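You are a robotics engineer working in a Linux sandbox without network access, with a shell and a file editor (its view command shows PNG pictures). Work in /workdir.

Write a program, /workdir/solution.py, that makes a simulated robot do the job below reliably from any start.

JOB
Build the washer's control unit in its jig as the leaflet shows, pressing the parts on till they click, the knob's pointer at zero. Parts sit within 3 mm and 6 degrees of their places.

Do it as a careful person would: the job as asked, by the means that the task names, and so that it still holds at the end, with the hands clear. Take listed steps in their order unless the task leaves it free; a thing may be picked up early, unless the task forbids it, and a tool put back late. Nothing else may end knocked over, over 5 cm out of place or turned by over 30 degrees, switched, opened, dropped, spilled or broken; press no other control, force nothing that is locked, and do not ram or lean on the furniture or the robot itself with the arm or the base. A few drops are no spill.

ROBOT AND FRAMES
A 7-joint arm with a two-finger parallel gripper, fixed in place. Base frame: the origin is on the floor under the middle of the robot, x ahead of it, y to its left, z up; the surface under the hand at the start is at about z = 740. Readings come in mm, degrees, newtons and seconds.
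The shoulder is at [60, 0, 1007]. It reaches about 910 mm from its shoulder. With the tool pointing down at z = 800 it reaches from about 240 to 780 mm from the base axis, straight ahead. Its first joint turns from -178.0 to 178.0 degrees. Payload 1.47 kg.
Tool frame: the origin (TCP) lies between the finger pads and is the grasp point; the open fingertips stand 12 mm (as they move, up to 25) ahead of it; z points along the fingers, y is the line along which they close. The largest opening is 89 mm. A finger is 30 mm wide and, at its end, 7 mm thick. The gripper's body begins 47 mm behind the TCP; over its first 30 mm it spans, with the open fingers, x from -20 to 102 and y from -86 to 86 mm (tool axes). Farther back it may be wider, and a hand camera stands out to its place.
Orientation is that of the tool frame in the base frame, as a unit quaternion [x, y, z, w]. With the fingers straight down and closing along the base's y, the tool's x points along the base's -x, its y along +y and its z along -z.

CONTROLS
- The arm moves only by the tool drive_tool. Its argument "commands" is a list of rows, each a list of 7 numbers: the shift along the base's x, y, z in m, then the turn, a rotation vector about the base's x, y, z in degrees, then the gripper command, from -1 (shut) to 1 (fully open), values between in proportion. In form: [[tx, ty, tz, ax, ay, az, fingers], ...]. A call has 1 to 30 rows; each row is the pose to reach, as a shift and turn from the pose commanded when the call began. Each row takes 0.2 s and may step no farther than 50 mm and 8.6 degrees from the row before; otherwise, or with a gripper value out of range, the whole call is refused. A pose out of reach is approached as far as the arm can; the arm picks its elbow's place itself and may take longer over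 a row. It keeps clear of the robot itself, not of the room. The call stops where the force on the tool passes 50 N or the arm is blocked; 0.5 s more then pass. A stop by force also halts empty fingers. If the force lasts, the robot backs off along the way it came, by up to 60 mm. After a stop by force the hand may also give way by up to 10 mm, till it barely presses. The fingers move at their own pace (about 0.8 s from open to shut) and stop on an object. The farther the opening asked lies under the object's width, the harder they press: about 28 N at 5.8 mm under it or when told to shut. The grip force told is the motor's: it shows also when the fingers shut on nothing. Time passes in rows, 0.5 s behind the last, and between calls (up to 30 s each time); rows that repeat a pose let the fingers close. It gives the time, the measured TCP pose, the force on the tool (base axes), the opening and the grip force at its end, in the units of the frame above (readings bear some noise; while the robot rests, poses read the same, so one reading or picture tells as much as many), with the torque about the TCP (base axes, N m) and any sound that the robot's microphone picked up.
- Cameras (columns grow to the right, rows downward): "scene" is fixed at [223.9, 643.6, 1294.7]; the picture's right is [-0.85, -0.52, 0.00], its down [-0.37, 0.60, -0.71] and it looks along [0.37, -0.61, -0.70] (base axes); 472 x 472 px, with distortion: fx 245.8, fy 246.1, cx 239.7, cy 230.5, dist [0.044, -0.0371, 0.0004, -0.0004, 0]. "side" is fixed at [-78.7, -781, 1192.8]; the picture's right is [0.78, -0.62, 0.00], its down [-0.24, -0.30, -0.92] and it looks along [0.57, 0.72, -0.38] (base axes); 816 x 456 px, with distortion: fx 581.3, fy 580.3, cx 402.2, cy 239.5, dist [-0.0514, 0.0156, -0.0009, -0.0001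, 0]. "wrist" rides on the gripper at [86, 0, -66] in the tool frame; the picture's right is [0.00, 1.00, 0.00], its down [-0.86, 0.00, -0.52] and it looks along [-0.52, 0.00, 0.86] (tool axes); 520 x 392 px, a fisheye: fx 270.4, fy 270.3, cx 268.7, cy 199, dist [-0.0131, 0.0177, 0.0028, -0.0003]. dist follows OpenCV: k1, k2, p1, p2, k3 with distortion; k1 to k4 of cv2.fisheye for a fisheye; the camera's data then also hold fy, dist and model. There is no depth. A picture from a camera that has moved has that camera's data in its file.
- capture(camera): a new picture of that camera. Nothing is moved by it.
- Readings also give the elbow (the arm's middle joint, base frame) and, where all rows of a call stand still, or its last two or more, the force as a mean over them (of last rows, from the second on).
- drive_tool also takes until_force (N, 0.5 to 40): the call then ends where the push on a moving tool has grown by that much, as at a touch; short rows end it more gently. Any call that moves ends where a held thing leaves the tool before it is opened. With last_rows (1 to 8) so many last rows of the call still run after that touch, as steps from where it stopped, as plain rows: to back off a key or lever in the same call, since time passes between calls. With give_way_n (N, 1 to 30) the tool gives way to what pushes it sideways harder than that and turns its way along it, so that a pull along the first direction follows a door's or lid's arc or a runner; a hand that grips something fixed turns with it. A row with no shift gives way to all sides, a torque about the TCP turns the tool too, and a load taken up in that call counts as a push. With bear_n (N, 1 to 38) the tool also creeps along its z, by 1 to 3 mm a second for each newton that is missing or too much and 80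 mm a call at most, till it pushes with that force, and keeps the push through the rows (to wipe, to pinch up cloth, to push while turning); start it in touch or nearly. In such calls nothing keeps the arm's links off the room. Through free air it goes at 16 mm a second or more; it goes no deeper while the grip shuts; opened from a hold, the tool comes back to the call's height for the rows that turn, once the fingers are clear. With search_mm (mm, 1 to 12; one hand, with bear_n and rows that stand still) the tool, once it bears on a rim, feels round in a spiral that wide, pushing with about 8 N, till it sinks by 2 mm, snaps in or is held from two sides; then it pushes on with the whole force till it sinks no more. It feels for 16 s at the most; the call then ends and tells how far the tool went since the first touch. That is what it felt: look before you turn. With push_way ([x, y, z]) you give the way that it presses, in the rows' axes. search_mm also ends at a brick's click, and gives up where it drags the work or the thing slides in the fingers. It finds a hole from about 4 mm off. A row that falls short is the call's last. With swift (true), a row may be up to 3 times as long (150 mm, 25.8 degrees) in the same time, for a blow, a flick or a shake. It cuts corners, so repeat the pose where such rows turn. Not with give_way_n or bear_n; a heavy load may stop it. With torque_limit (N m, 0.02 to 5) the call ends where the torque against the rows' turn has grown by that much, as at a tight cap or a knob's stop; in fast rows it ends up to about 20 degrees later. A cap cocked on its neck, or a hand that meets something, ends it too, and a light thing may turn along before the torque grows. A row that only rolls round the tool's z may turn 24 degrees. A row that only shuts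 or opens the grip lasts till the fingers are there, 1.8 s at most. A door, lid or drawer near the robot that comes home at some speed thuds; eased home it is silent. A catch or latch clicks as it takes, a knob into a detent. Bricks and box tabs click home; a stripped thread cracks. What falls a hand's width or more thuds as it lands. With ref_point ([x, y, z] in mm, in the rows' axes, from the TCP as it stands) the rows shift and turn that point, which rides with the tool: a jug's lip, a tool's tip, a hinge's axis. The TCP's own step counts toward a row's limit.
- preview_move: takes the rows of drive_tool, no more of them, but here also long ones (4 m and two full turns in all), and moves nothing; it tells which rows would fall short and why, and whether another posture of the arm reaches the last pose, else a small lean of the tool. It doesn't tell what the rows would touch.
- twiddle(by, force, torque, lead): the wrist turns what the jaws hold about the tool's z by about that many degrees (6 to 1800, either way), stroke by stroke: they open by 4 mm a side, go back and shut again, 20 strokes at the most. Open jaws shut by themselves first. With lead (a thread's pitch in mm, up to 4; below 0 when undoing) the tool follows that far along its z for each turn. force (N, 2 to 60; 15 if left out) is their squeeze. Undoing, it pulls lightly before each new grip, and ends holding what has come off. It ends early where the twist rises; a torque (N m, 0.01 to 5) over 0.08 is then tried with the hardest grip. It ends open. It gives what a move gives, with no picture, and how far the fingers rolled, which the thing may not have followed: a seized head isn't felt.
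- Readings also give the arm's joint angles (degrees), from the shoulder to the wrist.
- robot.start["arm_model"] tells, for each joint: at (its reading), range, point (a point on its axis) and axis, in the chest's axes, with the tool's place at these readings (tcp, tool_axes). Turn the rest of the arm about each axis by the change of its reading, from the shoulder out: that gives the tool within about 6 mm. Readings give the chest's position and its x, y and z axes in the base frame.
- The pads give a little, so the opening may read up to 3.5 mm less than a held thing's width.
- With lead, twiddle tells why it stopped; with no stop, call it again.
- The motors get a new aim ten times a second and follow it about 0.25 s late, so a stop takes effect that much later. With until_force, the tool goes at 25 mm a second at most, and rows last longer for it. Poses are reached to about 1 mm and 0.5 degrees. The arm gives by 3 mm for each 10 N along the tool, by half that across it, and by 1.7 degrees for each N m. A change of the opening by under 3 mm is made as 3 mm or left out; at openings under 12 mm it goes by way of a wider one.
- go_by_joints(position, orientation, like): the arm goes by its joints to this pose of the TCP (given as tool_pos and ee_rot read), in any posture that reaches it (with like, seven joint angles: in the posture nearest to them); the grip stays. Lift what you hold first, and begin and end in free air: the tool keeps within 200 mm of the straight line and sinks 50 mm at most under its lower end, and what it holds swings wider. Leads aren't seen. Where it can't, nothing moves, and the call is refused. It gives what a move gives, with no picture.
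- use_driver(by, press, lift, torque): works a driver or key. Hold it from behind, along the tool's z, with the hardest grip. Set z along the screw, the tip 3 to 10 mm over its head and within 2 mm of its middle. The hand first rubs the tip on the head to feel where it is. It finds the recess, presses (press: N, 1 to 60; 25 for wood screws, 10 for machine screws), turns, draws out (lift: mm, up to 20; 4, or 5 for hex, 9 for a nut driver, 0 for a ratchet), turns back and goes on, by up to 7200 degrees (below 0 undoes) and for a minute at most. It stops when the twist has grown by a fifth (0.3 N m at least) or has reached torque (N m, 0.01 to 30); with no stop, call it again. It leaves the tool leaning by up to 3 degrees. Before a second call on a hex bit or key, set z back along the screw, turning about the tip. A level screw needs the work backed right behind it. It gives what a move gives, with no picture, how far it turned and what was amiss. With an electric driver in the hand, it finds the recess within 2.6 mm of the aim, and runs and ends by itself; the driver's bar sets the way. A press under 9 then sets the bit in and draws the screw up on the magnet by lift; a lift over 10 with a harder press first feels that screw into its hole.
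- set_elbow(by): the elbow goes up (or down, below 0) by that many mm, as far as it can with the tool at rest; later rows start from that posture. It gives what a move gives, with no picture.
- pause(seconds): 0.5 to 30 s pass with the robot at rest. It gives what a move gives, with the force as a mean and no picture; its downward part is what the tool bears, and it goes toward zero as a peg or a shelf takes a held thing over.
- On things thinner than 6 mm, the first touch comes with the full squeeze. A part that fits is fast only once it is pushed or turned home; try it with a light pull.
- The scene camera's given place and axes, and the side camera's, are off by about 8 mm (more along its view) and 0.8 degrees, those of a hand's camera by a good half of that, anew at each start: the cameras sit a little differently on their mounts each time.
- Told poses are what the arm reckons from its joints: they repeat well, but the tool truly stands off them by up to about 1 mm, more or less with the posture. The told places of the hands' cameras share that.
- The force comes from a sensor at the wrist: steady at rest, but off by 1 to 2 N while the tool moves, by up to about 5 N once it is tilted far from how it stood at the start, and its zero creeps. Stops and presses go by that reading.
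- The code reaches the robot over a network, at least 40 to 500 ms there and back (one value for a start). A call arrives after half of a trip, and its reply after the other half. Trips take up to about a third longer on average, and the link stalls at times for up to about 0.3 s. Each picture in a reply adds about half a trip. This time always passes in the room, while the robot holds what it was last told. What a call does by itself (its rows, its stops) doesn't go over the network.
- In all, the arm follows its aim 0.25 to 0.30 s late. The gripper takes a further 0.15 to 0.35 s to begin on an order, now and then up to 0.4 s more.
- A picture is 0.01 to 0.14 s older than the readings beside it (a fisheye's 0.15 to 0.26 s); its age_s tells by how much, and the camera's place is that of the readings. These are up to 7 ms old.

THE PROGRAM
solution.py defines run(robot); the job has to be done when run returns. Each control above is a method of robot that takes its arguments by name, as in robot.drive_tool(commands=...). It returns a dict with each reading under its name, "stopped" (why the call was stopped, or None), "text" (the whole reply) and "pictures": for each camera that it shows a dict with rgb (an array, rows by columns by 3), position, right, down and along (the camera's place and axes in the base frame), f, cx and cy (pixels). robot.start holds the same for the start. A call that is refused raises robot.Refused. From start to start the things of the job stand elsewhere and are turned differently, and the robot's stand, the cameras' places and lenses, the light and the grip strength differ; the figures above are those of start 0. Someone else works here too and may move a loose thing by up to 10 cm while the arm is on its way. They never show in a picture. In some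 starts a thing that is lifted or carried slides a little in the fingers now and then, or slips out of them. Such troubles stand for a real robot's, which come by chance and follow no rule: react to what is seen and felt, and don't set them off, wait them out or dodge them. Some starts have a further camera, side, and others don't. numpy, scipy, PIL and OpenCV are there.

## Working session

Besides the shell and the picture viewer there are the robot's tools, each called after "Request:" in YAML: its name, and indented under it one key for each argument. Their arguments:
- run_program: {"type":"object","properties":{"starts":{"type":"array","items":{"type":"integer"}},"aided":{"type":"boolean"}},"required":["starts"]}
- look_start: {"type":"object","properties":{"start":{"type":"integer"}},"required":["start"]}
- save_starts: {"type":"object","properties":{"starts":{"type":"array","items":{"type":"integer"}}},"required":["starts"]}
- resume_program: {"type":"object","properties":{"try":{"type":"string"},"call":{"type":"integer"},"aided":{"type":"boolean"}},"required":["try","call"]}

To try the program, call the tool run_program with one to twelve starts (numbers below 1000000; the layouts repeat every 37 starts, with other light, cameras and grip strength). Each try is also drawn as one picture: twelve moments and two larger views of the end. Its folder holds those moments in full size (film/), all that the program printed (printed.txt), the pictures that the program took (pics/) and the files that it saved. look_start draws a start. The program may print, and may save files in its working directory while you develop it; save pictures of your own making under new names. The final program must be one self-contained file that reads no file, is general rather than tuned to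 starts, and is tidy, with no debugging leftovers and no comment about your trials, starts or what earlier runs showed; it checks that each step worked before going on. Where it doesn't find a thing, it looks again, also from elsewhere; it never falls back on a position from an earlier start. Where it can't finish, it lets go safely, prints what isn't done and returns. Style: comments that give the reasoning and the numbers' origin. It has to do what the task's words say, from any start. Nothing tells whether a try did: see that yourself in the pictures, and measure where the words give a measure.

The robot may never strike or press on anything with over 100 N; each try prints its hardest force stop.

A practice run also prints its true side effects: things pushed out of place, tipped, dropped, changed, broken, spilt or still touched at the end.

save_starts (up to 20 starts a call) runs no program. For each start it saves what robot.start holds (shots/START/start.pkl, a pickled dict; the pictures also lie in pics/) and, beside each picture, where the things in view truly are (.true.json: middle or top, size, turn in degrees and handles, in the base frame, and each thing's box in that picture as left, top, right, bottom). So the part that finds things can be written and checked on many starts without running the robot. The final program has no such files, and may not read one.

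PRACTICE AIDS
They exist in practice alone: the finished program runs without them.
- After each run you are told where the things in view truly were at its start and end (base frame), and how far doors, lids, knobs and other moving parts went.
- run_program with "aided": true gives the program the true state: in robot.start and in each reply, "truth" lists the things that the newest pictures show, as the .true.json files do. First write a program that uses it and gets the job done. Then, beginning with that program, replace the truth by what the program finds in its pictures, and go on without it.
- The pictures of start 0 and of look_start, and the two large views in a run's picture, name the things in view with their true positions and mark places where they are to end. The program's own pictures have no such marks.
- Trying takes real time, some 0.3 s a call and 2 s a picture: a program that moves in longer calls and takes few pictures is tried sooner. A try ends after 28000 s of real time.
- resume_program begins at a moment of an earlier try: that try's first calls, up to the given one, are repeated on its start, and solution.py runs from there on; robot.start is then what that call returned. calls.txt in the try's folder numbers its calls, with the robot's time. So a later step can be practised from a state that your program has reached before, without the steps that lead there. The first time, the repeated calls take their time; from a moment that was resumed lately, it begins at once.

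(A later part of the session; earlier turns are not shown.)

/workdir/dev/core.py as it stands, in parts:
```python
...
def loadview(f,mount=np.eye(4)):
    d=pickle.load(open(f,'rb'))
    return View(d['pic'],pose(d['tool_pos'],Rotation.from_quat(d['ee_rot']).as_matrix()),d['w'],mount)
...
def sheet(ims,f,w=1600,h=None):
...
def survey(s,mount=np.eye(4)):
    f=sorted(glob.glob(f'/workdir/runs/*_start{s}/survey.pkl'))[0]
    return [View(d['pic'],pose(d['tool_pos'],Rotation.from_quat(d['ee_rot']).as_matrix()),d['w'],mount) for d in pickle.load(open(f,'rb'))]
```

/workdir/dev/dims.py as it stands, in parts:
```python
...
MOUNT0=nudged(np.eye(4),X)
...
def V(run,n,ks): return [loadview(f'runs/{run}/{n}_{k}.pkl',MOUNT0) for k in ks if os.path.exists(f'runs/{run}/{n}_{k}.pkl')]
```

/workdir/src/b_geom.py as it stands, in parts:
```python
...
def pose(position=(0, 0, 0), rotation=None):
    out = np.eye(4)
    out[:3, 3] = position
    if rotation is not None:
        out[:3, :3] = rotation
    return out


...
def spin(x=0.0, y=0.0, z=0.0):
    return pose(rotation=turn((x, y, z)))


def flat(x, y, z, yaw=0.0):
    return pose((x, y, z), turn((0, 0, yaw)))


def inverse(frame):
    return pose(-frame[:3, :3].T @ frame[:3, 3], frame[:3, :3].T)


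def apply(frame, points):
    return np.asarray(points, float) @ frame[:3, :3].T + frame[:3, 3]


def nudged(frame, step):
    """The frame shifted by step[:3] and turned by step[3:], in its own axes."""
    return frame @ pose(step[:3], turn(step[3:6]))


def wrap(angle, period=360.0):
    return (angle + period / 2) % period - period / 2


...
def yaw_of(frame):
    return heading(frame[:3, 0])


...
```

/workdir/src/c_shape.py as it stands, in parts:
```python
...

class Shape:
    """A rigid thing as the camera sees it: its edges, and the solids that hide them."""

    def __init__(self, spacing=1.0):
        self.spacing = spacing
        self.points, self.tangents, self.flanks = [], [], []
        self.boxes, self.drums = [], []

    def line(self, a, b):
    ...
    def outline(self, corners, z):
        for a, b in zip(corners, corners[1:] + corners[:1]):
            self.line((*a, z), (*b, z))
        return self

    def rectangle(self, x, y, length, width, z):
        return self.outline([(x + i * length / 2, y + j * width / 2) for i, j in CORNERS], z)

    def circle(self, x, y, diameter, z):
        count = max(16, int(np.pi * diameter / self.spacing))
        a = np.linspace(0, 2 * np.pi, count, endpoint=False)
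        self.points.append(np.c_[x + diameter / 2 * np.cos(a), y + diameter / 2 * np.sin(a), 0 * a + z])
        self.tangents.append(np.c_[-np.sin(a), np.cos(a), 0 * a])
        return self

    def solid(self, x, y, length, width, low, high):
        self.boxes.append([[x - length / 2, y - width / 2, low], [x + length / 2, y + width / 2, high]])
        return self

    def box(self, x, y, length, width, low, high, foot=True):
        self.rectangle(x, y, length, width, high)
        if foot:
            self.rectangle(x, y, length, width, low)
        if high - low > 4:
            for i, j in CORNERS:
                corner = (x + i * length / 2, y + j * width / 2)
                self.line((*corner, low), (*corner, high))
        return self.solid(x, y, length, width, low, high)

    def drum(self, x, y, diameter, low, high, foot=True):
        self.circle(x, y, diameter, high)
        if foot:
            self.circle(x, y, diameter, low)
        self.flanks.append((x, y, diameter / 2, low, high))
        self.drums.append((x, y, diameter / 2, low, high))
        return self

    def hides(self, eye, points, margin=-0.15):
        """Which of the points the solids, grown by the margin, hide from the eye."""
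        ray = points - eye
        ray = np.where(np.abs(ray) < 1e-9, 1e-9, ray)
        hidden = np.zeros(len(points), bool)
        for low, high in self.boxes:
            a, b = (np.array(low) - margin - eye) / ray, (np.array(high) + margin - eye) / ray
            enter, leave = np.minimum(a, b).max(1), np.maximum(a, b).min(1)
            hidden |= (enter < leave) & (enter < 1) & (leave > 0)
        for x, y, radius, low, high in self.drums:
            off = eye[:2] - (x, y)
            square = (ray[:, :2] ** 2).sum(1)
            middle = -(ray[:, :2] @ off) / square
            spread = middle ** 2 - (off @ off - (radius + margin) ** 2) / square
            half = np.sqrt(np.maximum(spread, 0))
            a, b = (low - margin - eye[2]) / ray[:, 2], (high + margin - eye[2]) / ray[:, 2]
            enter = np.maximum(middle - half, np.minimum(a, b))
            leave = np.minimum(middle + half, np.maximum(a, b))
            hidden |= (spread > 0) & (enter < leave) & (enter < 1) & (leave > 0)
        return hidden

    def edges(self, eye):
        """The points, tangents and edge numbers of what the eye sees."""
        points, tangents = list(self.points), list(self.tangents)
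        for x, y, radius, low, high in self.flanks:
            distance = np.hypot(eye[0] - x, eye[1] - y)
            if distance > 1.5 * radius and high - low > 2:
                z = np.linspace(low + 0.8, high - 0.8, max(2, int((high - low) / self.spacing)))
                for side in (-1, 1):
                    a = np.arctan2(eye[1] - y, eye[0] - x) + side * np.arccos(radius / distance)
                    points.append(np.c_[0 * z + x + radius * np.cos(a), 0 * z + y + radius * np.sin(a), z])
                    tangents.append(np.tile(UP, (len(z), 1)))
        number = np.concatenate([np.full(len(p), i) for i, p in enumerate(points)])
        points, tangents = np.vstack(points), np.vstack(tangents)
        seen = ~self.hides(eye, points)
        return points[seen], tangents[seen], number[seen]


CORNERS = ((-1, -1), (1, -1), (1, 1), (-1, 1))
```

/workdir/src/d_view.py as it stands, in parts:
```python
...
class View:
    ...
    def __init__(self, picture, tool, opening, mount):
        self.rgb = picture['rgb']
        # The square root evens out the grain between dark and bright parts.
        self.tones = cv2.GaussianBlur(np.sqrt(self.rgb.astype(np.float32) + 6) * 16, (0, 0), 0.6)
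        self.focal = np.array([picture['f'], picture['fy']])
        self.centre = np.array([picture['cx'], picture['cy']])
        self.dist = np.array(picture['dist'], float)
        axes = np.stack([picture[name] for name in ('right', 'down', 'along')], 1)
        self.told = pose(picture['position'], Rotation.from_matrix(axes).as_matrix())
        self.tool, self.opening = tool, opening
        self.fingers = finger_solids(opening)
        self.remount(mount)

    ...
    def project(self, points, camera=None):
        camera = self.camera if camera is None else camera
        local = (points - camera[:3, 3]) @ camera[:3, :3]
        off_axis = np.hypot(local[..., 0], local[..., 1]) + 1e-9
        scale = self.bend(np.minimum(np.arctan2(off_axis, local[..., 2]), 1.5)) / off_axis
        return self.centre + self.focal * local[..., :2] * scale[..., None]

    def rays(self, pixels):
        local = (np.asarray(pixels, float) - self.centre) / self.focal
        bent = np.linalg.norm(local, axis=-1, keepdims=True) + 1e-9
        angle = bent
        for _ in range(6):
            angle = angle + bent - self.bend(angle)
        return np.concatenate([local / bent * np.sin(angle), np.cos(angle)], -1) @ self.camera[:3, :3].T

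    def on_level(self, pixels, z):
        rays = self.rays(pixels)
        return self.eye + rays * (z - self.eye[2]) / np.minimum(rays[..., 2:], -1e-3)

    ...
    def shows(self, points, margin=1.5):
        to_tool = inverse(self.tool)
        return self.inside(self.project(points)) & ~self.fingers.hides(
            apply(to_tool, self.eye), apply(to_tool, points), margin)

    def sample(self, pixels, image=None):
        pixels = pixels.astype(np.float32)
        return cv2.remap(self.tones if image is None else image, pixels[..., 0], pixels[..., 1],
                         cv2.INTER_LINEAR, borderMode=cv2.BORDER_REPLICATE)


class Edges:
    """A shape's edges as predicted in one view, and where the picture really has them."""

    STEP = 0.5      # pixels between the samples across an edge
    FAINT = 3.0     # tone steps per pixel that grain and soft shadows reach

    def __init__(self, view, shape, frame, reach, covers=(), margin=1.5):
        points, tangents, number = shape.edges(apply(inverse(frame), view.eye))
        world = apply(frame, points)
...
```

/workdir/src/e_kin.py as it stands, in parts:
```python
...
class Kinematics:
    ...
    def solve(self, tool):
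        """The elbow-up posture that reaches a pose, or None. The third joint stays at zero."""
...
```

View /workdir/tmp/a.png

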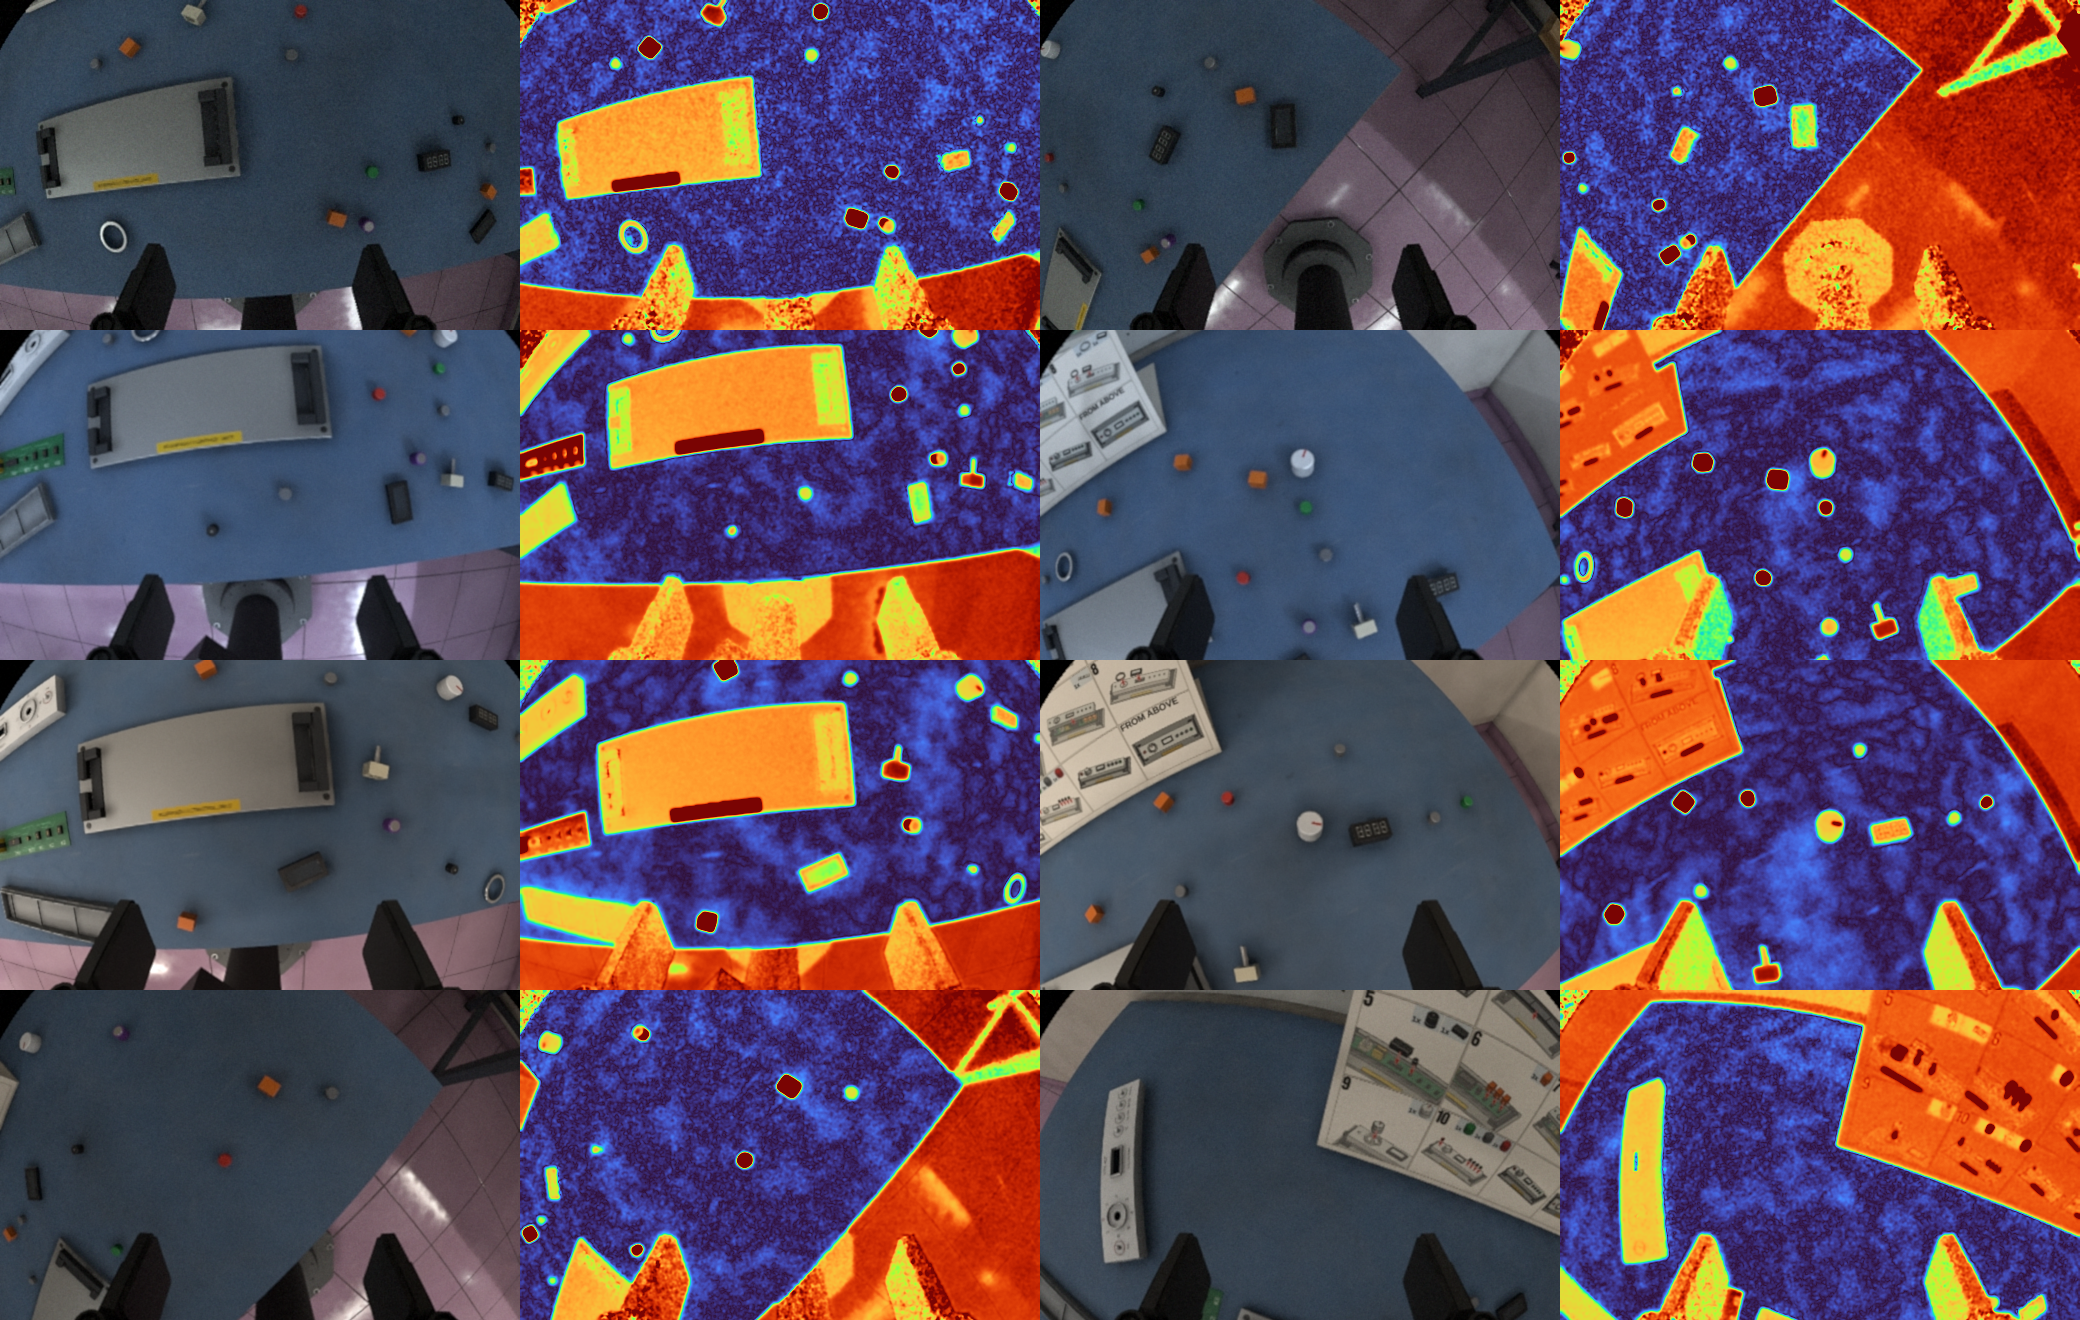

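```bash
cd /workdir/dev && cat >> core.py <<'EOF'
def truth(s):
    T=[]
    for f in sorted(glob.glob(f'/workdir/shots/{s}/pics/*.true.json')):
        for t in json.load(open(f))['things']:
            if not any(u['name']==t['name'] and u['centre']==t['centre'] for u in T): T.append(t)
    return T
EOF
cat > seg.py <<'EOF'
from core import *
import collections
def colours(v):
    l=np.log(cv2.GaussianBlur(v.rgb.astype(np.float32),(0,0),.9)+3)
    return np.stack([l[...,2]-l[...,0], l[...,1]-(l[...,0]+l[...,2])/2,l.mean(-1)],-1)
rows=collections.defaultdict(list)
for s in range(9):
    vs=survey(s); T=truth(s); C=[colours(v) for v in vs]
    a=np.vstack([c[:240:4,::4].reshape(-1,3) for c in C]); a=a[np.abs(a[:,1])<.1]
    m=np.median(a[a[:,0]>np.percentile(a[:,0],75)],0)
    for _ in range(3): m=np.median(a[np.linalg.norm((a-m)[:,:2],axis=1)<.12],0)
    for v,c in zip(vs,C):
        near=np.linalg.norm((c-m)[...,:2],axis=-1)<.12
        if near.sum()<3000: continue
        c=c-np.median(c[near],0)
        d=np.linalg.norm(c[...,:2]*(1,1.5),axis=-1)
        mask=((d>.17)|(c[...,2]<-.6)|(c[...,2]>.5)).astype(np.uint8)
        n,lab,st,cen=cv2.connectedComponentsWithStats(mask)
        for i in range(1,n):
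            if not 20<st[i,4]<3000: continue
            px=np.argwhere(lab==i)[:,::-1]; P=v.on_level(px,748)
            if not v.shows(P,5).all(): continue
            ctr=P.mean(0); t=min(T,key=lambda t:np.hypot(*(ctr[:2]-t['centre'][:2])))
            name=t['name'] if np.hypot(*(ctr[:2]-t['centre'][:2]))<22 else '?'
            dist=np.linalg.norm(ctr-v.eye)
            if dist>480: continue
            R=v.rays(px); ax=R.mean(0); ax/=np.linalg.norm(ax); e1=np.cross(ax,[1,0,0]); e1/=np.linalg.norm(e1); e2=np.cross(ax,e1)
            (_,_),(w,h),_=cv2.minAreaRect((np.c_[R@e1,R@e2]*dist).astype(np.float32))
            dt=cv2.distanceTransform((lab==i).astype(np.uint8),cv2.DIST_L2,3); core=dt>=min(2.5,dt.max()*.6)
            k=c[core]
            fill=len(px)/max(1,cv2.contourArea(cv2.convexHull(px.astype(np.int32))))
            rows[name].append([*np.median(k,0),np.percentile(k[:,2],90),np.percentile(k[:,1],10),max(w,h),min(w,h),fill])
for n,r in rows.items():
    r=np.array(r); print(n,len(r))
    if n=='?': print(r[:60]); continue
    print(np.percentile(r,[2,50,98],axis=0))
EOF
python3 seg.py
```

```text
grey button cap 37
[[-0.39 -0.01 -0.06  0.01 -0.03 13.81 11.86  1.1 ]
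 [-0.37 -0.01  0.11  0.16 -0.01 14.72 13.7   1.13]
 [-0.35 -0.    0.26  0.31 -0.01 16.68 14.73  1.22]]
? 44
[[-0.37 -0.01  0.08  0.1  -0.02 14.15 13.92  1.11]
 [-0.08  0.6  -0.31 -0.18  0.49 20.15 17.62  1.14]
 [-0.32 -0.01  0.12  0.2  -0.01 15.43 13.59  1.17]
 [-0.07  0.63 -0.26 -0.14  0.5  20.87 17.25  1.1 ]
 [-0.11  0.61 -0.29 -0.18  0.49 20.14 17.89  1.09]
 [-0.38 -0.01  0.14  0.18 -0.03 14.26 12.07  1.16]
 [-0.38 -0.02  0.25  0.29 -0.03 14.3  13.71  1.14]
 [-0.09  0.65 -0.24 -0.19  0.52 17.64 16.02  1.1 ]
 [-0.14  0.62 -0.2  -0.08  0.53 19.25 15.42  1.12]
 [-0.38 -0.01  0.22  0.32 -0.02 13.83 12.84  1.17]
 [-0.37 -0.    0.13  0.15 -0.02 14.2  13.43  1.12]
 [-0.39 -0.01  0.14  0.16 -0.03 15.27 13.01  1.15]
 [-0.36 -0.01  0.15  0.18 -0.01 15.34 12.65  1.12]
 [-0.1   0.62 -0.45 -0.24  0.49 19.56 16.21  1.12]
 [-0.11  0.62 -0.18 -0.13  0.48 19.35 16.4   1.11]
 [-0.37 -0.01  0.12  0.14 -0.02 15.03 13.04  1.14]
 [-0.12  0.64 -0.22 -0.15  0.5  17.86 17.23  1.09]
 [-0.36 -0.01  0.18  0.25 -0.01 15.25 13.26  1.12]
 [-0.36 -0.01  0.22  0.37 -0.02 14.53 13.3   1.15]
 [-0.37 -0.01  0.1   0.12 -0.01 14.05 14.05  1.1 ]
 [-0.1   0.61 -0.24 -0.15  0.48 18.38 17.6   1.12]
 [-0.37 -0.01  0.09  0.11 -0.01 14.82 13.01  1.13]
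 [-0.1   0.61 -0.2  -0.11  0.47 19.58 16.89  1.13]
 [-0.36 -0.    0.12  0.15 -0.01 15.43 13.13  1.16]
 [-0.12  0.56 -0.45 -0.23  0.43 18.41 16.9   1.16]
 [-0.11  0.62 -0.25 -0.21  0.47 18.28 17.11  1.09]
 [-0.37 -0.01  0.08  0.1  -0.01 14.26 13.15  1.12]
 [-0.38  0.    0.67  0.8  -0.01 39.26 31.86  1.05]
 [-0.1   0.64 -0.21 -0.08  0.5  21.33 18.17  1.11]
 [-0.36 -0.01  0.16  0.22 -0.01 15.27 14.06  1.17]
 [-0.12  0.61 -0.27 -0.17  0.49 20.6  17.64  1.11]
 [-0.36 -0.01  0.11  0.19 -0.01 15.39 14.47  1.13]
 [-0.37 -0.01  0.14  0.16 -0.01 15.72 13.69  1.12]
 [-0.07  0.62 -0.44 -0.23  0.5  18.4  16.68  1.15]
 [-0.15  0.61 -0.24 -0.21  0.46 17.82 16.25  1.09]
 [-0.37 -0.01 -0.11 -0.07 -0.02 14.56 13.96  1.14]
 [-0.1   0.65 -0.32 -0.16  0.5  20.15 15.96  1.11]
 [-0.36 -0.01  0.18  0.23 -0.02 14.23 12.95  1.12]
 [-0.13  0.63 -0.2  -0.09  0.5  19.26 17.3   1.11]
 [-0.39 -0.01  0.14  0.19 -0.01 15.07 13.82  1.11]
 [-0.11  0.65 -0.17 -0.11  0.48 17.81 16.59  1.09]
 [-0.36 -0.01  0.07  0.13 -0.02 15.08 12.12  1.19]
 [-0.38 -0.01  0.05  0.07 -0.01 14.97 13.13  1.11]
 [-0.18  0.58 -0.14 -0.08  0.47 18.37 16.49  1.1 ]]
relay 49
[[-1.8  -0.02 -0.17 -0.03 -0.11 25.45 21.11  1.03]
 [-1.7   0.04 -0.04  0.1  -0.09 28.54 24.94  1.05]
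 [-1.49  0.07  0.16  0.29 -0.07 32.02 28.95  1.08]]
programme knob 16
[[-0.43 -0.01  0.54  0.67 -0.04 30.64 28.99  1.03]
 [-0.42 -0.    0.71  0.78 -0.02 36.74 30.4   1.05]
 [-0.38  0.    0.79  0.82 -0.01 38.75 32.06  1.05]]
display bezel 18
[[-0.39 -0.01 -0.86 -0.67 -0.04 44.82 24.55  0.99]
 [-0.36 -0.01 -0.69 -0.52 -0.03 50.37 29.14  1.02]
 [-0.32  0.   -0.52 -0.42 -0.02 55.26 33.44  1.04]]
red button cap 21
[[-1.46 -0.48 -0.4  -0.22 -0.58 18.32 17.62  1.08]
 [-1.37 -0.45 -0.24 -0.1  -0.52 20.99 18.59  1.1 ]
 [-1.22 -0.42 -0.15  0.06 -0.48 23.   19.95  1.13]]
buzzer 20
[[-0.42 -0.02 -1.35 -0.72 -0.05 14.18 10.48  1.1 ]
 [-0.37 -0.01 -0.81 -0.39 -0.02 15.58 11.62  1.14]
 [-0.24  0.01 -0.48 -0.18 -0.01 18.2  13.02  1.18]]
dial ring 16
[[-0.45 -0.02 -0.24  0.08 -0.04 41.36 29.08  0.62]
 [-0.4  -0.    0.19  0.42 -0.01 44.9  39.32  0.73]
 [-0.35  0.    0.65  0.92 -0.   46.62 44.75  0.83]]
display module 16
[[-0.44 -0.   -0.91 -0.45 -0.03 41.69 23.14  1.01]
 [-0.43  0.01 -0.59 -0.31 -0.02 47.04 27.59  1.02]
 [-0.36  0.01 -0.41 -0.15 -0.01 50.55 31.11  1.06]]
selector switch 12
[[-0.6   0.03  0.24  0.61 -0.01 36.63 27.15  0.83]
 [-0.57  0.04  0.52  0.66  0.   39.8  31.32  0.9 ]
 [-0.54  0.05  0.67  0.76  0.03 41.38 34.55  0.97]]
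purple capacitor 16
[[-0.38 -0.44 -0.3   0.15 -0.64 19.14 16.85  1.07]
 [-0.29 -0.22  0.06  0.33 -0.6  23.02 18.04  1.09]
 [-0.16 -0.11  0.3   0.82 -0.28 24.35 19.7   1.11]]
```

```bash
cd /workdir && python3 - <<'EOF'
import re
s=open('src/d_view.py').read()
a=s.index('class Edges:')
s=s[:a].rstrip()+'\n'
s=s.replace('''        self.focal = np.array''','''        logs = np.log(cv2.GaussianBlur(self.rgb.astype(np.float32), (0, 0), 0.9) + 3)
        # Blueness, greenness and brightness as logarithms: light and exposure only add to them.
        self.tints = logs @ np.float32([[-1, 0, 1], [-0.5, 1, -0.5], [1 / 3, 1 / 3, 1 / 3]]).T
        self.focal = np.array''')
open('src/d_view.py','w').write(s)
open('src/e_fit.py','w').write('''

# ---------------------------------------------------------------- fitting shapes to pictures

class Edges:
    """A shape's edges as predicted in one view, and where the picture really has them."""

    STEP = 0.5      # pixels between the samples across an edge
    FAINT = 3.0     # tone steps per pixel that grain and soft shadows reach

    def __init__(self, view, shape, frame, reach, covers=()):
        points, tangents, number = shape.edges(apply(inverse(frame), view.eye))
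        world = apply(frame, points)
        seen = view.shows(world, 0.5)
        for cover, where in covers:
            to_cover = inverse(where)
            seen &= ~cover.hides(apply(to_cover, view.eye), apply(to_cover, world), 1.0)
        pixels = view.project(world)
        along = (view.project(world + 0.1 * tangents @ frame[:3, :3].T) - pixels) * 10
        stretch = np.linalg.norm(along, axis=1)
        # An edge that points at the camera shrinks to nothing and tells nothing.
        scale = view.focal[0] / np.linalg.norm(world - view.eye, axis=1)
        seen &= stretch > 0.25 * scale
        self.view, self.points, self.number = view, points[seen], number[seen]
        self.normals = along[seen, ::-1] / stretch[seen, None] * (1, -1)
        self.pixels, self.reach = pixels[seen], reach
        self.foreshortening = np.minimum(1, stretch[seen] / scale[seen])
        if len(self.points):
            self.contrast = self.contrast_across()
            self.offset, self.strength = self.nearest_edge()
            self.weight = self.foreshortening / (1 + (1.5 * self.FAINT / self.strength) ** 2)

    def contrast_across(self):
        """For each sample, the picture's slope at each step from -reach to +reach."""
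        across = np.arange(-self.reach - self.STEP, self.reach + 1.5 * self.STEP, self.STEP)
        profile = self.view.sample(self.pixels[:, None] + across[None, :, None] * self.normals[:, None])
        slope = profile[:, 2:] - profile[:, :-2]
        # Averaging with the neighbours on the same edge lifts faint edges out of the grain.
        total, count = slope.copy(), np.ones(len(slope))
        for k in (1, 2):
            near = np.linalg.norm(self.pixels[k:] - self.pixels[:-k], axis=1) < 12
            same = (self.number[k:] == self.number[:-k]) & near
            total[k:] += slope[:-k] * same[:, None, None]
            total[:-k] += slope[k:] * same[:, None, None]
            count[k:] += same
            count[:-k] += same
        slope = total / count[:, None, None]
        # Shadows change the brightness alone, so a change of colour counts double.
        grey = slope.mean(2, keepdims=True)
        return np.sqrt(grey[..., 0] ** 2 + 4 * ((slope - grey) ** 2).mean(2))

    def nearest_edge(self):
        """The offset and strength of the peak of contrast that is both near and clear."""
        size = self.contrast
        inner, across = size[:, 1:-1], np.arange(1, size.shape[1] - 1) * self.STEP - self.reach
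        peak = (inner >= size[:, :-2]) & (inner >= size[:, 2:])
        merit = peak * inner / (inner + 2 * self.FAINT) * np.exp(-0.5 * (across / (0.8 * self.reach)) ** 2)
        best, row = merit.argmax(1), np.arange(len(size))
        left, middle, right = size[row, best], size[row, best + 1], size[row, best + 2]
        fraction = np.clip(0.5 * (left - right) / np.minimum(left - 2 * middle + right, -1e-6), -0.5, 0.5)
        return across[best] + fraction * self.STEP, middle * (merit.max(1) > 0) + 1e-6

    def travel(self, frame, camera=None):
        """How many pixels each sample moves across its edge if the shape is at this frame."""
        return ((self.view.project(apply(frame, self.points), camera) - self.pixels) * self.normals).sum(1)

    def misses(self, frame, camera=None):
        return self.travel(frame, camera) - self.offset

    def support(self, frame):
        """For each sample, how well (0 to 1) the picture bears the edge out."""
        return np.exp(-0.5 * (self.misses(frame) / 0.9) ** 2) / (1 + (self.FAINT / self.strength) ** 2)


def slopes_of(function, state):
    base = function(state)
    return base, np.stack([(function(state + probe) - base) / 0.01 for probe in np.eye(len(state)) * 0.01], 1)


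def robust_step(misses, weight, state, spread, softness):
    """Gauss-Newton on edge misses: outliers fade out, and the spread holds the state near zero."""
    base, slopes = slopes_of(misses, state)
    step = np.zeros(len(state))
    for _ in range(4):
        trust = weight / (1 + ((base + slopes @ step) / softness) ** 2) ** 2
        normal = slopes.T @ (slopes * trust[:, None]) + np.diag(1 / spread ** 2)
        step = -np.linalg.solve(normal, slopes.T @ (trust * base) + state / spread ** 2)
    return state + step


def fit(view, shape, frame, play, axes=np.eye(3), covers=()):
    """Moves a shape till its edges match the picture. Returns its frame and the support (0 to 1).

    play tells how far it may shift along and turn about the given axes, which pass
    through its origin; up to three of the six may be other than zero.
    """
    free, pivot = np.flatnonzero(play), pose(frame[:3, 3], axes)
    play = np.array(play, float)[free]

    def moved(state):
        step = np.zeros(6)
        step[free] = state
        return nudged(pivot, step) @ inverse(pivot) @ frame

    # Parallel edges a few pixels apart make false matches, so a grid of
    # poses, about a pixel apart, is tried first.
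    edges = Edges(view, shape, frame, 24, covers)
    if len(edges.points) < 12:
        return frame, 0.0
    some = slice(None, None, len(edges.points) // 400 + 1)
    slopes = slopes_of(lambda state: edges.travel(moved(state)), 0 * play)[1][some]
    counts = np.clip(np.percentile(np.abs(slopes), 90, axis=0) * play, 1, 12).astype(int)
    grid = np.array(list(product(*(np.linspace(-p, p, 2 * n + 1) for p, n in zip(play, counts)))))
    column = np.clip(np.rint((slopes @ grid.T + edges.reach) / edges.STEP), 0, edges.contrast.shape[1] - 1)
    merit = edges.contrast[some] / (edges.contrast[some] + 2 * edges.FAINT)
    state = grid[(edges.foreshortening[some] @ np.take_along_axis(merit, column.astype(int), 1)).argmax()]

    for reach in (3, 2, 2):
        edges = Edges(view, shape, moved(state), reach, covers)
        if len(edges.points) < 12:
            return frame, 0.0
        state = robust_step(lambda s: edges.misses(moved(s)), edges.weight, state, play, reach / 2.5)
    return moved(state), float(np.average(edges.support(moved(state)), weights=edges.foreshortening))
''')
EOF
git -C /workdir status >/dev/null 2>&1 || echo nogit; mv src/e_kin.py src/h_kin.py
cat > src/a_head.py <<'EOF'
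from dataclasses import dataclass
from itertools import product

import cv2
import numpy as np
from scipy.spatial.transform import Rotation

EOF
ls runs/005_start0 runs/006_start0 runs/007_start0 | tr '\n' ' '
```

```text
nogit
runs/005_start0: bez_0.pkl bez_1.pkl bez_2.pkl buz_0.pkl buz_1.pkl buz_2.pkl calls.txt cap_0.pkl cap_1.pkl cap_2.pkl disp_0.pkl disp_1.pkl disp_2.pkl film film.png grey_0.pkl grey_1.pkl grey_2.pkl knob_0.pkl knob_1.pkl knob_2.pkl pics printed.txt red_0.pkl red_1.pkl red_2.pkl rel1_0.pkl rel1_1.pkl rel1_2.pkl rel2_0.pkl rel2_1.pkl rel2_2.pkl ring_0.pkl ring_1.pkl ring_2.pkl sel_0.pkl sel_1.pkl sel_2.pkl solution.py  runs/006_start0: brd_0.pkl brd_1.pkl brd_10.pkl brd_2.pkl brd_3.pkl brd_4.pkl brd_5.pkl brd_6.pkl brd_7.pkl brd_8.pkl brd_9.pkl calls.txt fas_0.pkl fas_1.pkl fas_10.pkl fas_2.pkl fas_3.pkl fas_4.pkl fas_5.pkl fas_6.pkl fas_7.pkl fas_8.pkl fas_9.pkl film film.png fing_-0.3.pkl fing_-0.6.pkl fing_-0.8.pkl fing_-1.pkl fing_0.3.pkl fing_0.6.pkl fing_0.pkl fing_1.pkl hou_0.pkl hou_1.pkl hou_10.pkl hou_2.pkl hou_3.pkl hou_4.pkl hou_5.pkl hou_6.pkl hou_7.pkl hou_8.pkl hou_9.pkl jig_0.pkl jig_1.pkl jig_10.pkl jig_2.pkl jig_3.pkl jig_4.pkl jig_5.pkl jig_6.pkl jig_7.pkl jig_8.pkl jig_9.pkl pics printed.txt solution.py  runs/007_start0: bez_done.pkl bez_held.pkl bez_in.pkl bez_over.pkl brd_done.pkl brd_held.pkl brd_in.pkl brd_over.pkl buz_done.pkl buz_held.pkl buz_in.pkl buz_over.pkl calls.txt cap_done.pkl cap_held.pkl cap_in.pkl cap_over.pkl disp_done.pkl disp_held.pkl disp_in.pkl disp_over.pkl fas_done.pkl fas_held.pkl fas_in.pkl fas_over.pkl film film.png hou_done.pkl hou_held.pkl hou_in.pkl hou_over.pkl pics printed.txt red_done.pkl red_held.pkl red_in.pkl red_over.pkl rel_done.pkl rel_held.pkl rel_in.pkl rel_over.pkl ring_done.pkl ring_held.pkl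 ring_in.pkl ring_over.pkl solution.py 
```

```bash
cd /workdir/dev && python3 - <<'EOF'
from dims import *
T={t['name']:t for t in truth(0)}
import re
names=sorted(set(re.sub(r'_\d+\.pkl','',os.path.basename(f)) for f in glob.glob('/workdir/runs/005_start0/*.pkl')))
print(names)
ims=[]
allt=truth(0)
for n in names:
    for k in (0,2):
        f=f'/workdir/runs/005_start0/{n}_{k}.pkl'
        if not os.path.exists(f): continue
        v=loadview(f,MOUNT0)
        c=v.on_level(np.array([[268,150.]]),748)[0]
        t=min(allt,key=lambda t:np.hypot(*(c[:2]-t['centre'][:2])))
        p=v.project(np.array(t['centre'],float)).astype(int); r=50 if max(t['size'])<35 else 80
        im=cv2.getRectSubPix(v.rgb,(2*r,2*r),(float(p[0]),float(p[1])))[...,::-1]
        ims.append(cv2.resize((255*(im/255.)**.65).astype(np.uint8),(260,260),interpolation=cv2.INTER_CUBIC))
sheet(ims,'/workdir/tmp/a.png',w=1600)
EOF
```

```text
['bez', 'buz', 'cap', 'disp', 'grey', 'knob', 'red', 'rel1', 'rel2', 'ring', 'sel']
```

View /workdir/tmp/a.png

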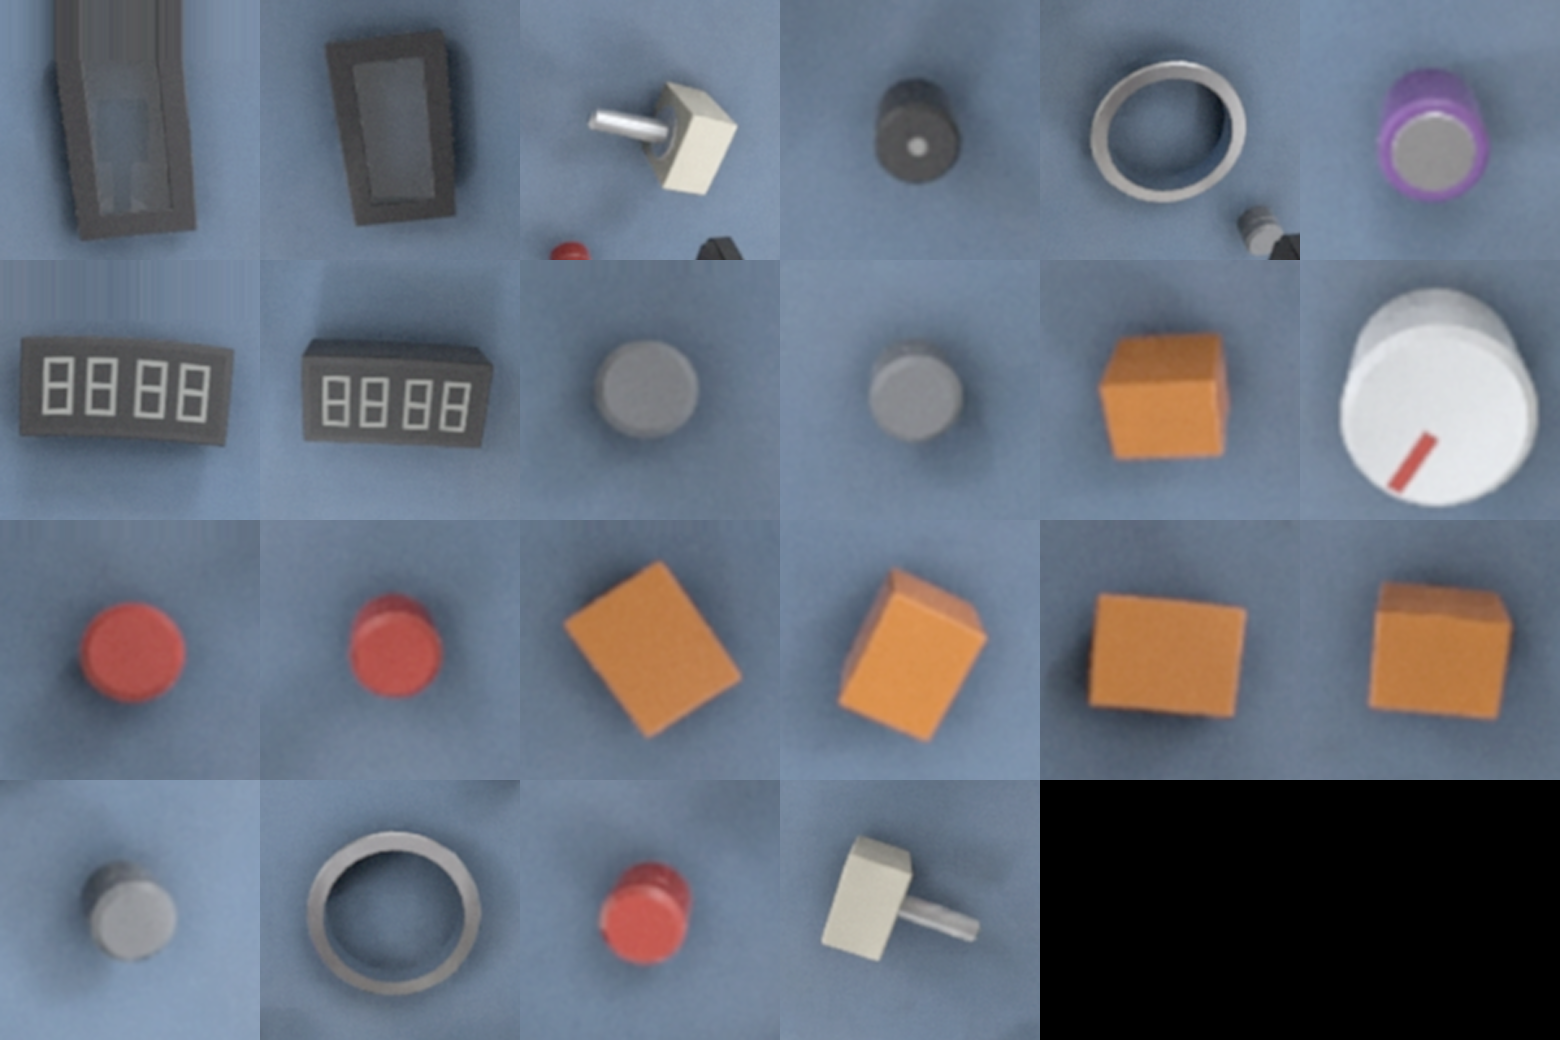

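```bash
cd /workdir && python3 - <<'EOF'
s=open('src/c_shape.py').read()
s=s.replace('''    def drum(self, x, y, diameter, low, high, foot=True):
        self.circle(x, y, diameter, high)
        if foot:
            self.circle(x, y, diameter, low)
        self.flanks.append((x, y, diameter / 2, low, high))
        self.drums.append((x, y, diameter / 2, low, high))
        return self
''','''    def drum(self, x, y, diameter, low, high, bevel=0.0):
        """An upright cylinder. A bevel shows as the outline of one that is half of it shorter at each end."""
        low, high = low + bevel / 2, high - bevel / 2
        self.circle(x, y, diameter - bevel / 3, high).circle(x, y, diameter - bevel / 3, low)
        self.drums.append((x, y, diameter / 2 - bevel / 6, low, high))
        return self
''')
s=s.replace("self.points, self.tangents, self.flanks = [], [], []","self.points, self.tangents = [], []").replace("in self.flanks:","in self.drums:")
s=s.replace('''    def box(self, x, y, length, width, low, high, foot=True):
        self.rectangle(x, y, length, width, high)
        if foot:
            self.rectangle(x, y, length, width, low)
''','''    def box(self, x, y, length, width, low, high):
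        self.rectangle(x, y, length, width, high).rectangle(x, y, length, width, low)
''')
s=s.replace("\n\nCORNERS = ((-1, -1), (1, -1), (1, 1), (-1, 1))\n","")
s=s.replace("class Shape:","CORNERS = ((-1, -1), (1, -1), (1, 1), (-1, 1))\n\n\nclass Shape:")
open('src/c_shape.py','w').write(s)
EOF
cat > src/f_parts.py <<'EOF'


# ---------------------------------------------------------------- the kit
# The sizes were measured on the parts, in pictures from several sides. Each
# frame has its origin under the middle of the thing and the axes of the built
# unit: x to the right as seen from the jig's label, y to the rear, z up.

def jig_shape():
    shape = Shape(2).box(0, 0, 299.4, 114, 0, 8).rectangle(0, -49.7, 100, 12, 8)
    shape.box(136.3, 0, 11.8, 84.2, 8, 20)
    for i, j in CORNERS:
        shape.circle(141 * i, 48.2 * j, 8, 9).box(121.3 * i, 35.9 * j, 18, 12.4, 8, 20)
    for side in (-1, 1):
        shape.box(-136.3, 25.05 * side, 11.8, 34.1, 8, 20)      # the notch for the tab lies between
        shape.line((112.2 * side, -29, 11), (112.2 * side, 29, 11))
    return shape


def housing_shape():
    shape = Shape(2).box(0, 0, 259.4, 59.4, 0, 10.5).box(-139.2, 0, 19, 12, 1.5, 9.3)
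    shape.rectangle(0, 0, 251.4, 51.5, 16.4).rectangle(0, 0, 247.4, 47.6, 16.4)
    for side in (-1, 1):
        shape.solid(0, 24.8 * side, 251.4, 2, 0, 16.4).solid(124.7 * side, 0, 2, 51.5, 0, 16.4)
    return shape


def board_shape():
    shape = Shape(1.5).solid(0, 0, 229, 46, 0, 2).box(-41.5, 0, 23, 22, 2, 20)
    shape.outline([(-122.75, -23), (122.75, -23), (122.75, 23), (-114.75, 23), (-122.75, 15)], 2)
    shape.drum(-109, 0, 7.5, 2, 6).box(-74, 0, 12, 12, 2, 6).box(0, 0, 32, 10, 2, 6).drum(38, 0, 7.5, 2, 6)
    for x in (62, 86, 110):
        shape.box(x, 0, 8, 12, 2, 6)
    return shape


def fascia_shape():
    shape = Shape(1.5).box(0, 0, 259, 59, 0, 19.7).circle(-74, 0, 10.5, 19.7)
    shape.circle(-74, 0, 32, 24).circle(-74, 0, 35, 24).rectangle(0, 0, 39.2, 17, 24)
    for x in (-114, 46, 68, 90, 112):       # the rings printed round the buttons, 1 mm wide
        shape.circle(x, 0, 16.1, 19.7).circle(x, 0, 18.1, 19.7)
    return shape


def display_shape():
    shape = Shape().box(0, 0, 43.6, 21.7, 0, 17)
    for x in (-13.9, -5, 5, 13.9):
        shape.rectangle(x, 0, 6.2, 12.4, 17)
    return shape


def cap_shape():
    return Shape(0.7).drum(0, 0, 14.1, 0, 12, bevel=1.2)


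@dataclass(eq=False)
class Kind:
    """A kind of part."""
    name: str
    shape: Shape
    size: tuple         # length, width and height
    tint: tuple         # blueness, greenness and brightness against the mat
    period: float       # the turn after which it looks and fits the same; 0: any turn
    tips: float         # how high over its foot the fingertips stay, to clear what surrounds its seat
    round: bool = False
    body: tuple = None  # what the fingers take, if not the whole: middle x, length, width, height

    def __post_init__(self):
        self.body = self.body or (0, *self.size)

    @property
    def long(self):
        return self.size[0] > 200


HOUSING = Kind('housing', housing_shape(), (259.4, 59.4, 16.4), (-0.38, 0, 0.25), 360, 2,
               body=(0, 259.4, 59.4, 10.5))
BOARD = Kind('circuit board', board_shape(), (245.5, 46, 20), (-0.3, 0.5, -0.2), 360, 6,
             body=(-41.5, 23, 22, 20))      # taken by its transformer
FASCIA = Kind('fascia', fascia_shape(), (259, 59, 27), (-0.42, 0, 0.7), 360, 4, body=(0, 259, 59, 19.7))
CAPACITOR = Kind('capacitor', Shape(0.7).drum(0, 0, 16, 0, 17.5, bevel=1).circle(0, 0, 12.2, 17.5),
                 (16, 16, 17.5), (-0.28, -0.3, 0), 0, 8.5, round=True)
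SELECTOR = Kind('selector switch', Shape(0.7).box(0, 0, 22, 22, 0, 14).drum(0, 0, 5.8, 14, 36),
                (22, 22, 36), (-0.55, 0.03, 0.5), 90, 4, body=(0, 22, 22, 14))
DISPLAY = Kind('display module', display_shape(), (43.6, 21.7, 17), (-0.42, 0, -0.55), 180, 6)
BUZZER = Kind('buzzer', Shape(0.7).drum(0, 0, 12.6, 0, 14.7, bevel=0.6).circle(0, 0, 2.8, 14.7),
              (12.6, 12.6, 14.7), (-0.37, 0, -0.75), 0, 5, round=True)
RELAY = Kind('relay', Shape(0.7).box(0, 0, 15, 19, 0, 16.8), (15, 19, 16.8), (-1.65, 0.03, -0.05), 180, 8)
RING = Kind('dial ring', Shape().drum(0, 0, 43.5, 0, 8.8).circle(0, 0, 35.4, 8.8),
            (43.5, 43.5, 8.8), (-0.4, 0, 0.2), 0, 1.8, round=True)
BEZEL = Kind('display bezel', Shape().box(0, 0, 49.8, 27.7, 0, 8.9).rectangle(0, 0, 38.2, 16.3, 8.9),
             (49.8, 27.7, 8.9), (-0.36, 0, -0.7), 180, 1.8)
KNOB = Kind('programme knob', Shape().drum(0, 0, 27.2, 0, 24, bevel=1).rectangle(0, 7.1, 2.2, 10, 24),
            (27.2, 27.2, 24), (-0.42, 0, 0.7), 360, 11, round=True)
RED_CAP = Kind('red cap', cap_shape(), (14.1, 14.1, 12), (-1.35, -0.45, -0.25), 0, 2.5, round=True)
GREY_CAP = Kind('grey cap', cap_shape(), (14.1, 14.1, 12), (-0.37, 0, 0.12), 0, 2.5, round=True)
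GREEN_CAP = Kind('green cap', cap_shape(), (14.1, 14.1, 12), (-0.1, 0.6, -0.25), 0, 2.5, round=True)
JIG = Kind('jig', jig_shape(), (299.4, 114, 20), (-0.45, 0, 0.3), 360, 0)

# The leaflet's steps: each part, what it goes onto, and its seat there (x and height).
STEPS = (
    (HOUSING, JIG, 0, 11), (BOARD, HOUSING, 0, 6),
    (CAPACITOR, BOARD, -109, 2), (SELECTOR, BOARD, -74, 2),
    (DISPLAY, BOARD, 0, 2), (BUZZER, BOARD, 38, 2),
    (RELAY, BOARD, 62, 2), (RELAY, BOARD, 86, 2), (RELAY, BOARD, 110, 2),
    (FASCIA, HOUSING, 0, 11.3),
    (RING, FASCIA, -74, 20), (BEZEL, FASCIA, 0, 20), (KNOB, FASCIA, -74, 20.7),
    (RED_CAP, FASCIA, -114, 20), (GREY_CAP, FASCIA, 46, 20), (GREY_CAP, FASCIA, 68, 20),
    (GREY_CAP, FASCIA, 90, 20), (GREEN_CAP, FASCIA, 112, 20))
SMALL_KINDS = tuple(dict.fromkeys(step[0] for step in STEPS if not step[0].long))
EOF
cd dev && python3 - <<'EOF'
from dims import *
T=truth(0)
def t_of(name,i=0): return [t for t in T if t['name']==name][i]
ims=[]
rng=np.random.default_rng(0)
for n,kind,t in (('bez',BEZEL,t_of('display bezel')),('buz',BUZZER,t_of('buzzer')),('cap',CAPACITOR,t_of('purple capacitor')),('disp',DISPLAY,t_of('display module')),('grey',GREY_CAP,t_of('grey button cap',0)),('knob',KNOB,t_of('programme knob')),('red',RED_CAP,t_of('red button cap')),('rel1',RELAY,t_of('relay',0)),('rel2',RELAY,t_of('relay',1)),('ring',RING,t_of('dial ring'))):
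    out=[]
    for v in V('005_start0',n,range(3)):
        yaw=t.get('turn',t.get('yaw'))
        if isinstance(yaw,list): yaw=yaw[-1]
        f0=flat(*t['centre'][:2],740,yaw)
        t0=time.time()
        f,q=fit(v,kind.shape,f0@flat(*rng.uniform(-2,2,2),0,rng.uniform(-6,6)),(4,4,0,0,0,10 if kind.period else 0))
        out.append(f'{(f-f0)[:2,3]} {wrap(yaw_of(f)-yaw) if kind.period else 0:.1f} q={q:.2f} {time.time()-t0:.2f}s')
    print(n,*out,sep=' | ')
for n,kind,f0 in (('jig',JIG,flat(455.6,40.15,740,-89.9)),('hou',HOUSING,flat(370.5,373.15,740,-80.93)),('brd',BOARD,flat(633.5,288,740,-89.48)),('fas',FASCIA,flat(520.65,348.7,740,-77.57))):
    out=[]
    for v in V('006_start0',n,range(11)):
        f,q=fit(v,kind.shape,f0@flat(*rng.uniform(-4,4,2),0,rng.uniform(-2,2)),(6,6,0,0,0,3))
        g,q2=fit(v,kind.shape,f0@spin(z=180),(6,6,0,0,0,3))
        d=inverse(f0)@f; out.append([*d[:2,3],yaw_of(d),q,q2])
    print(n); print(np.array(out).T)
EOF
```

```text
bez
buz
cap
disp
grey
knob
red
rel1
rel2
ring
jig
[]
hou
[]
brd
[]
fas
[]
```

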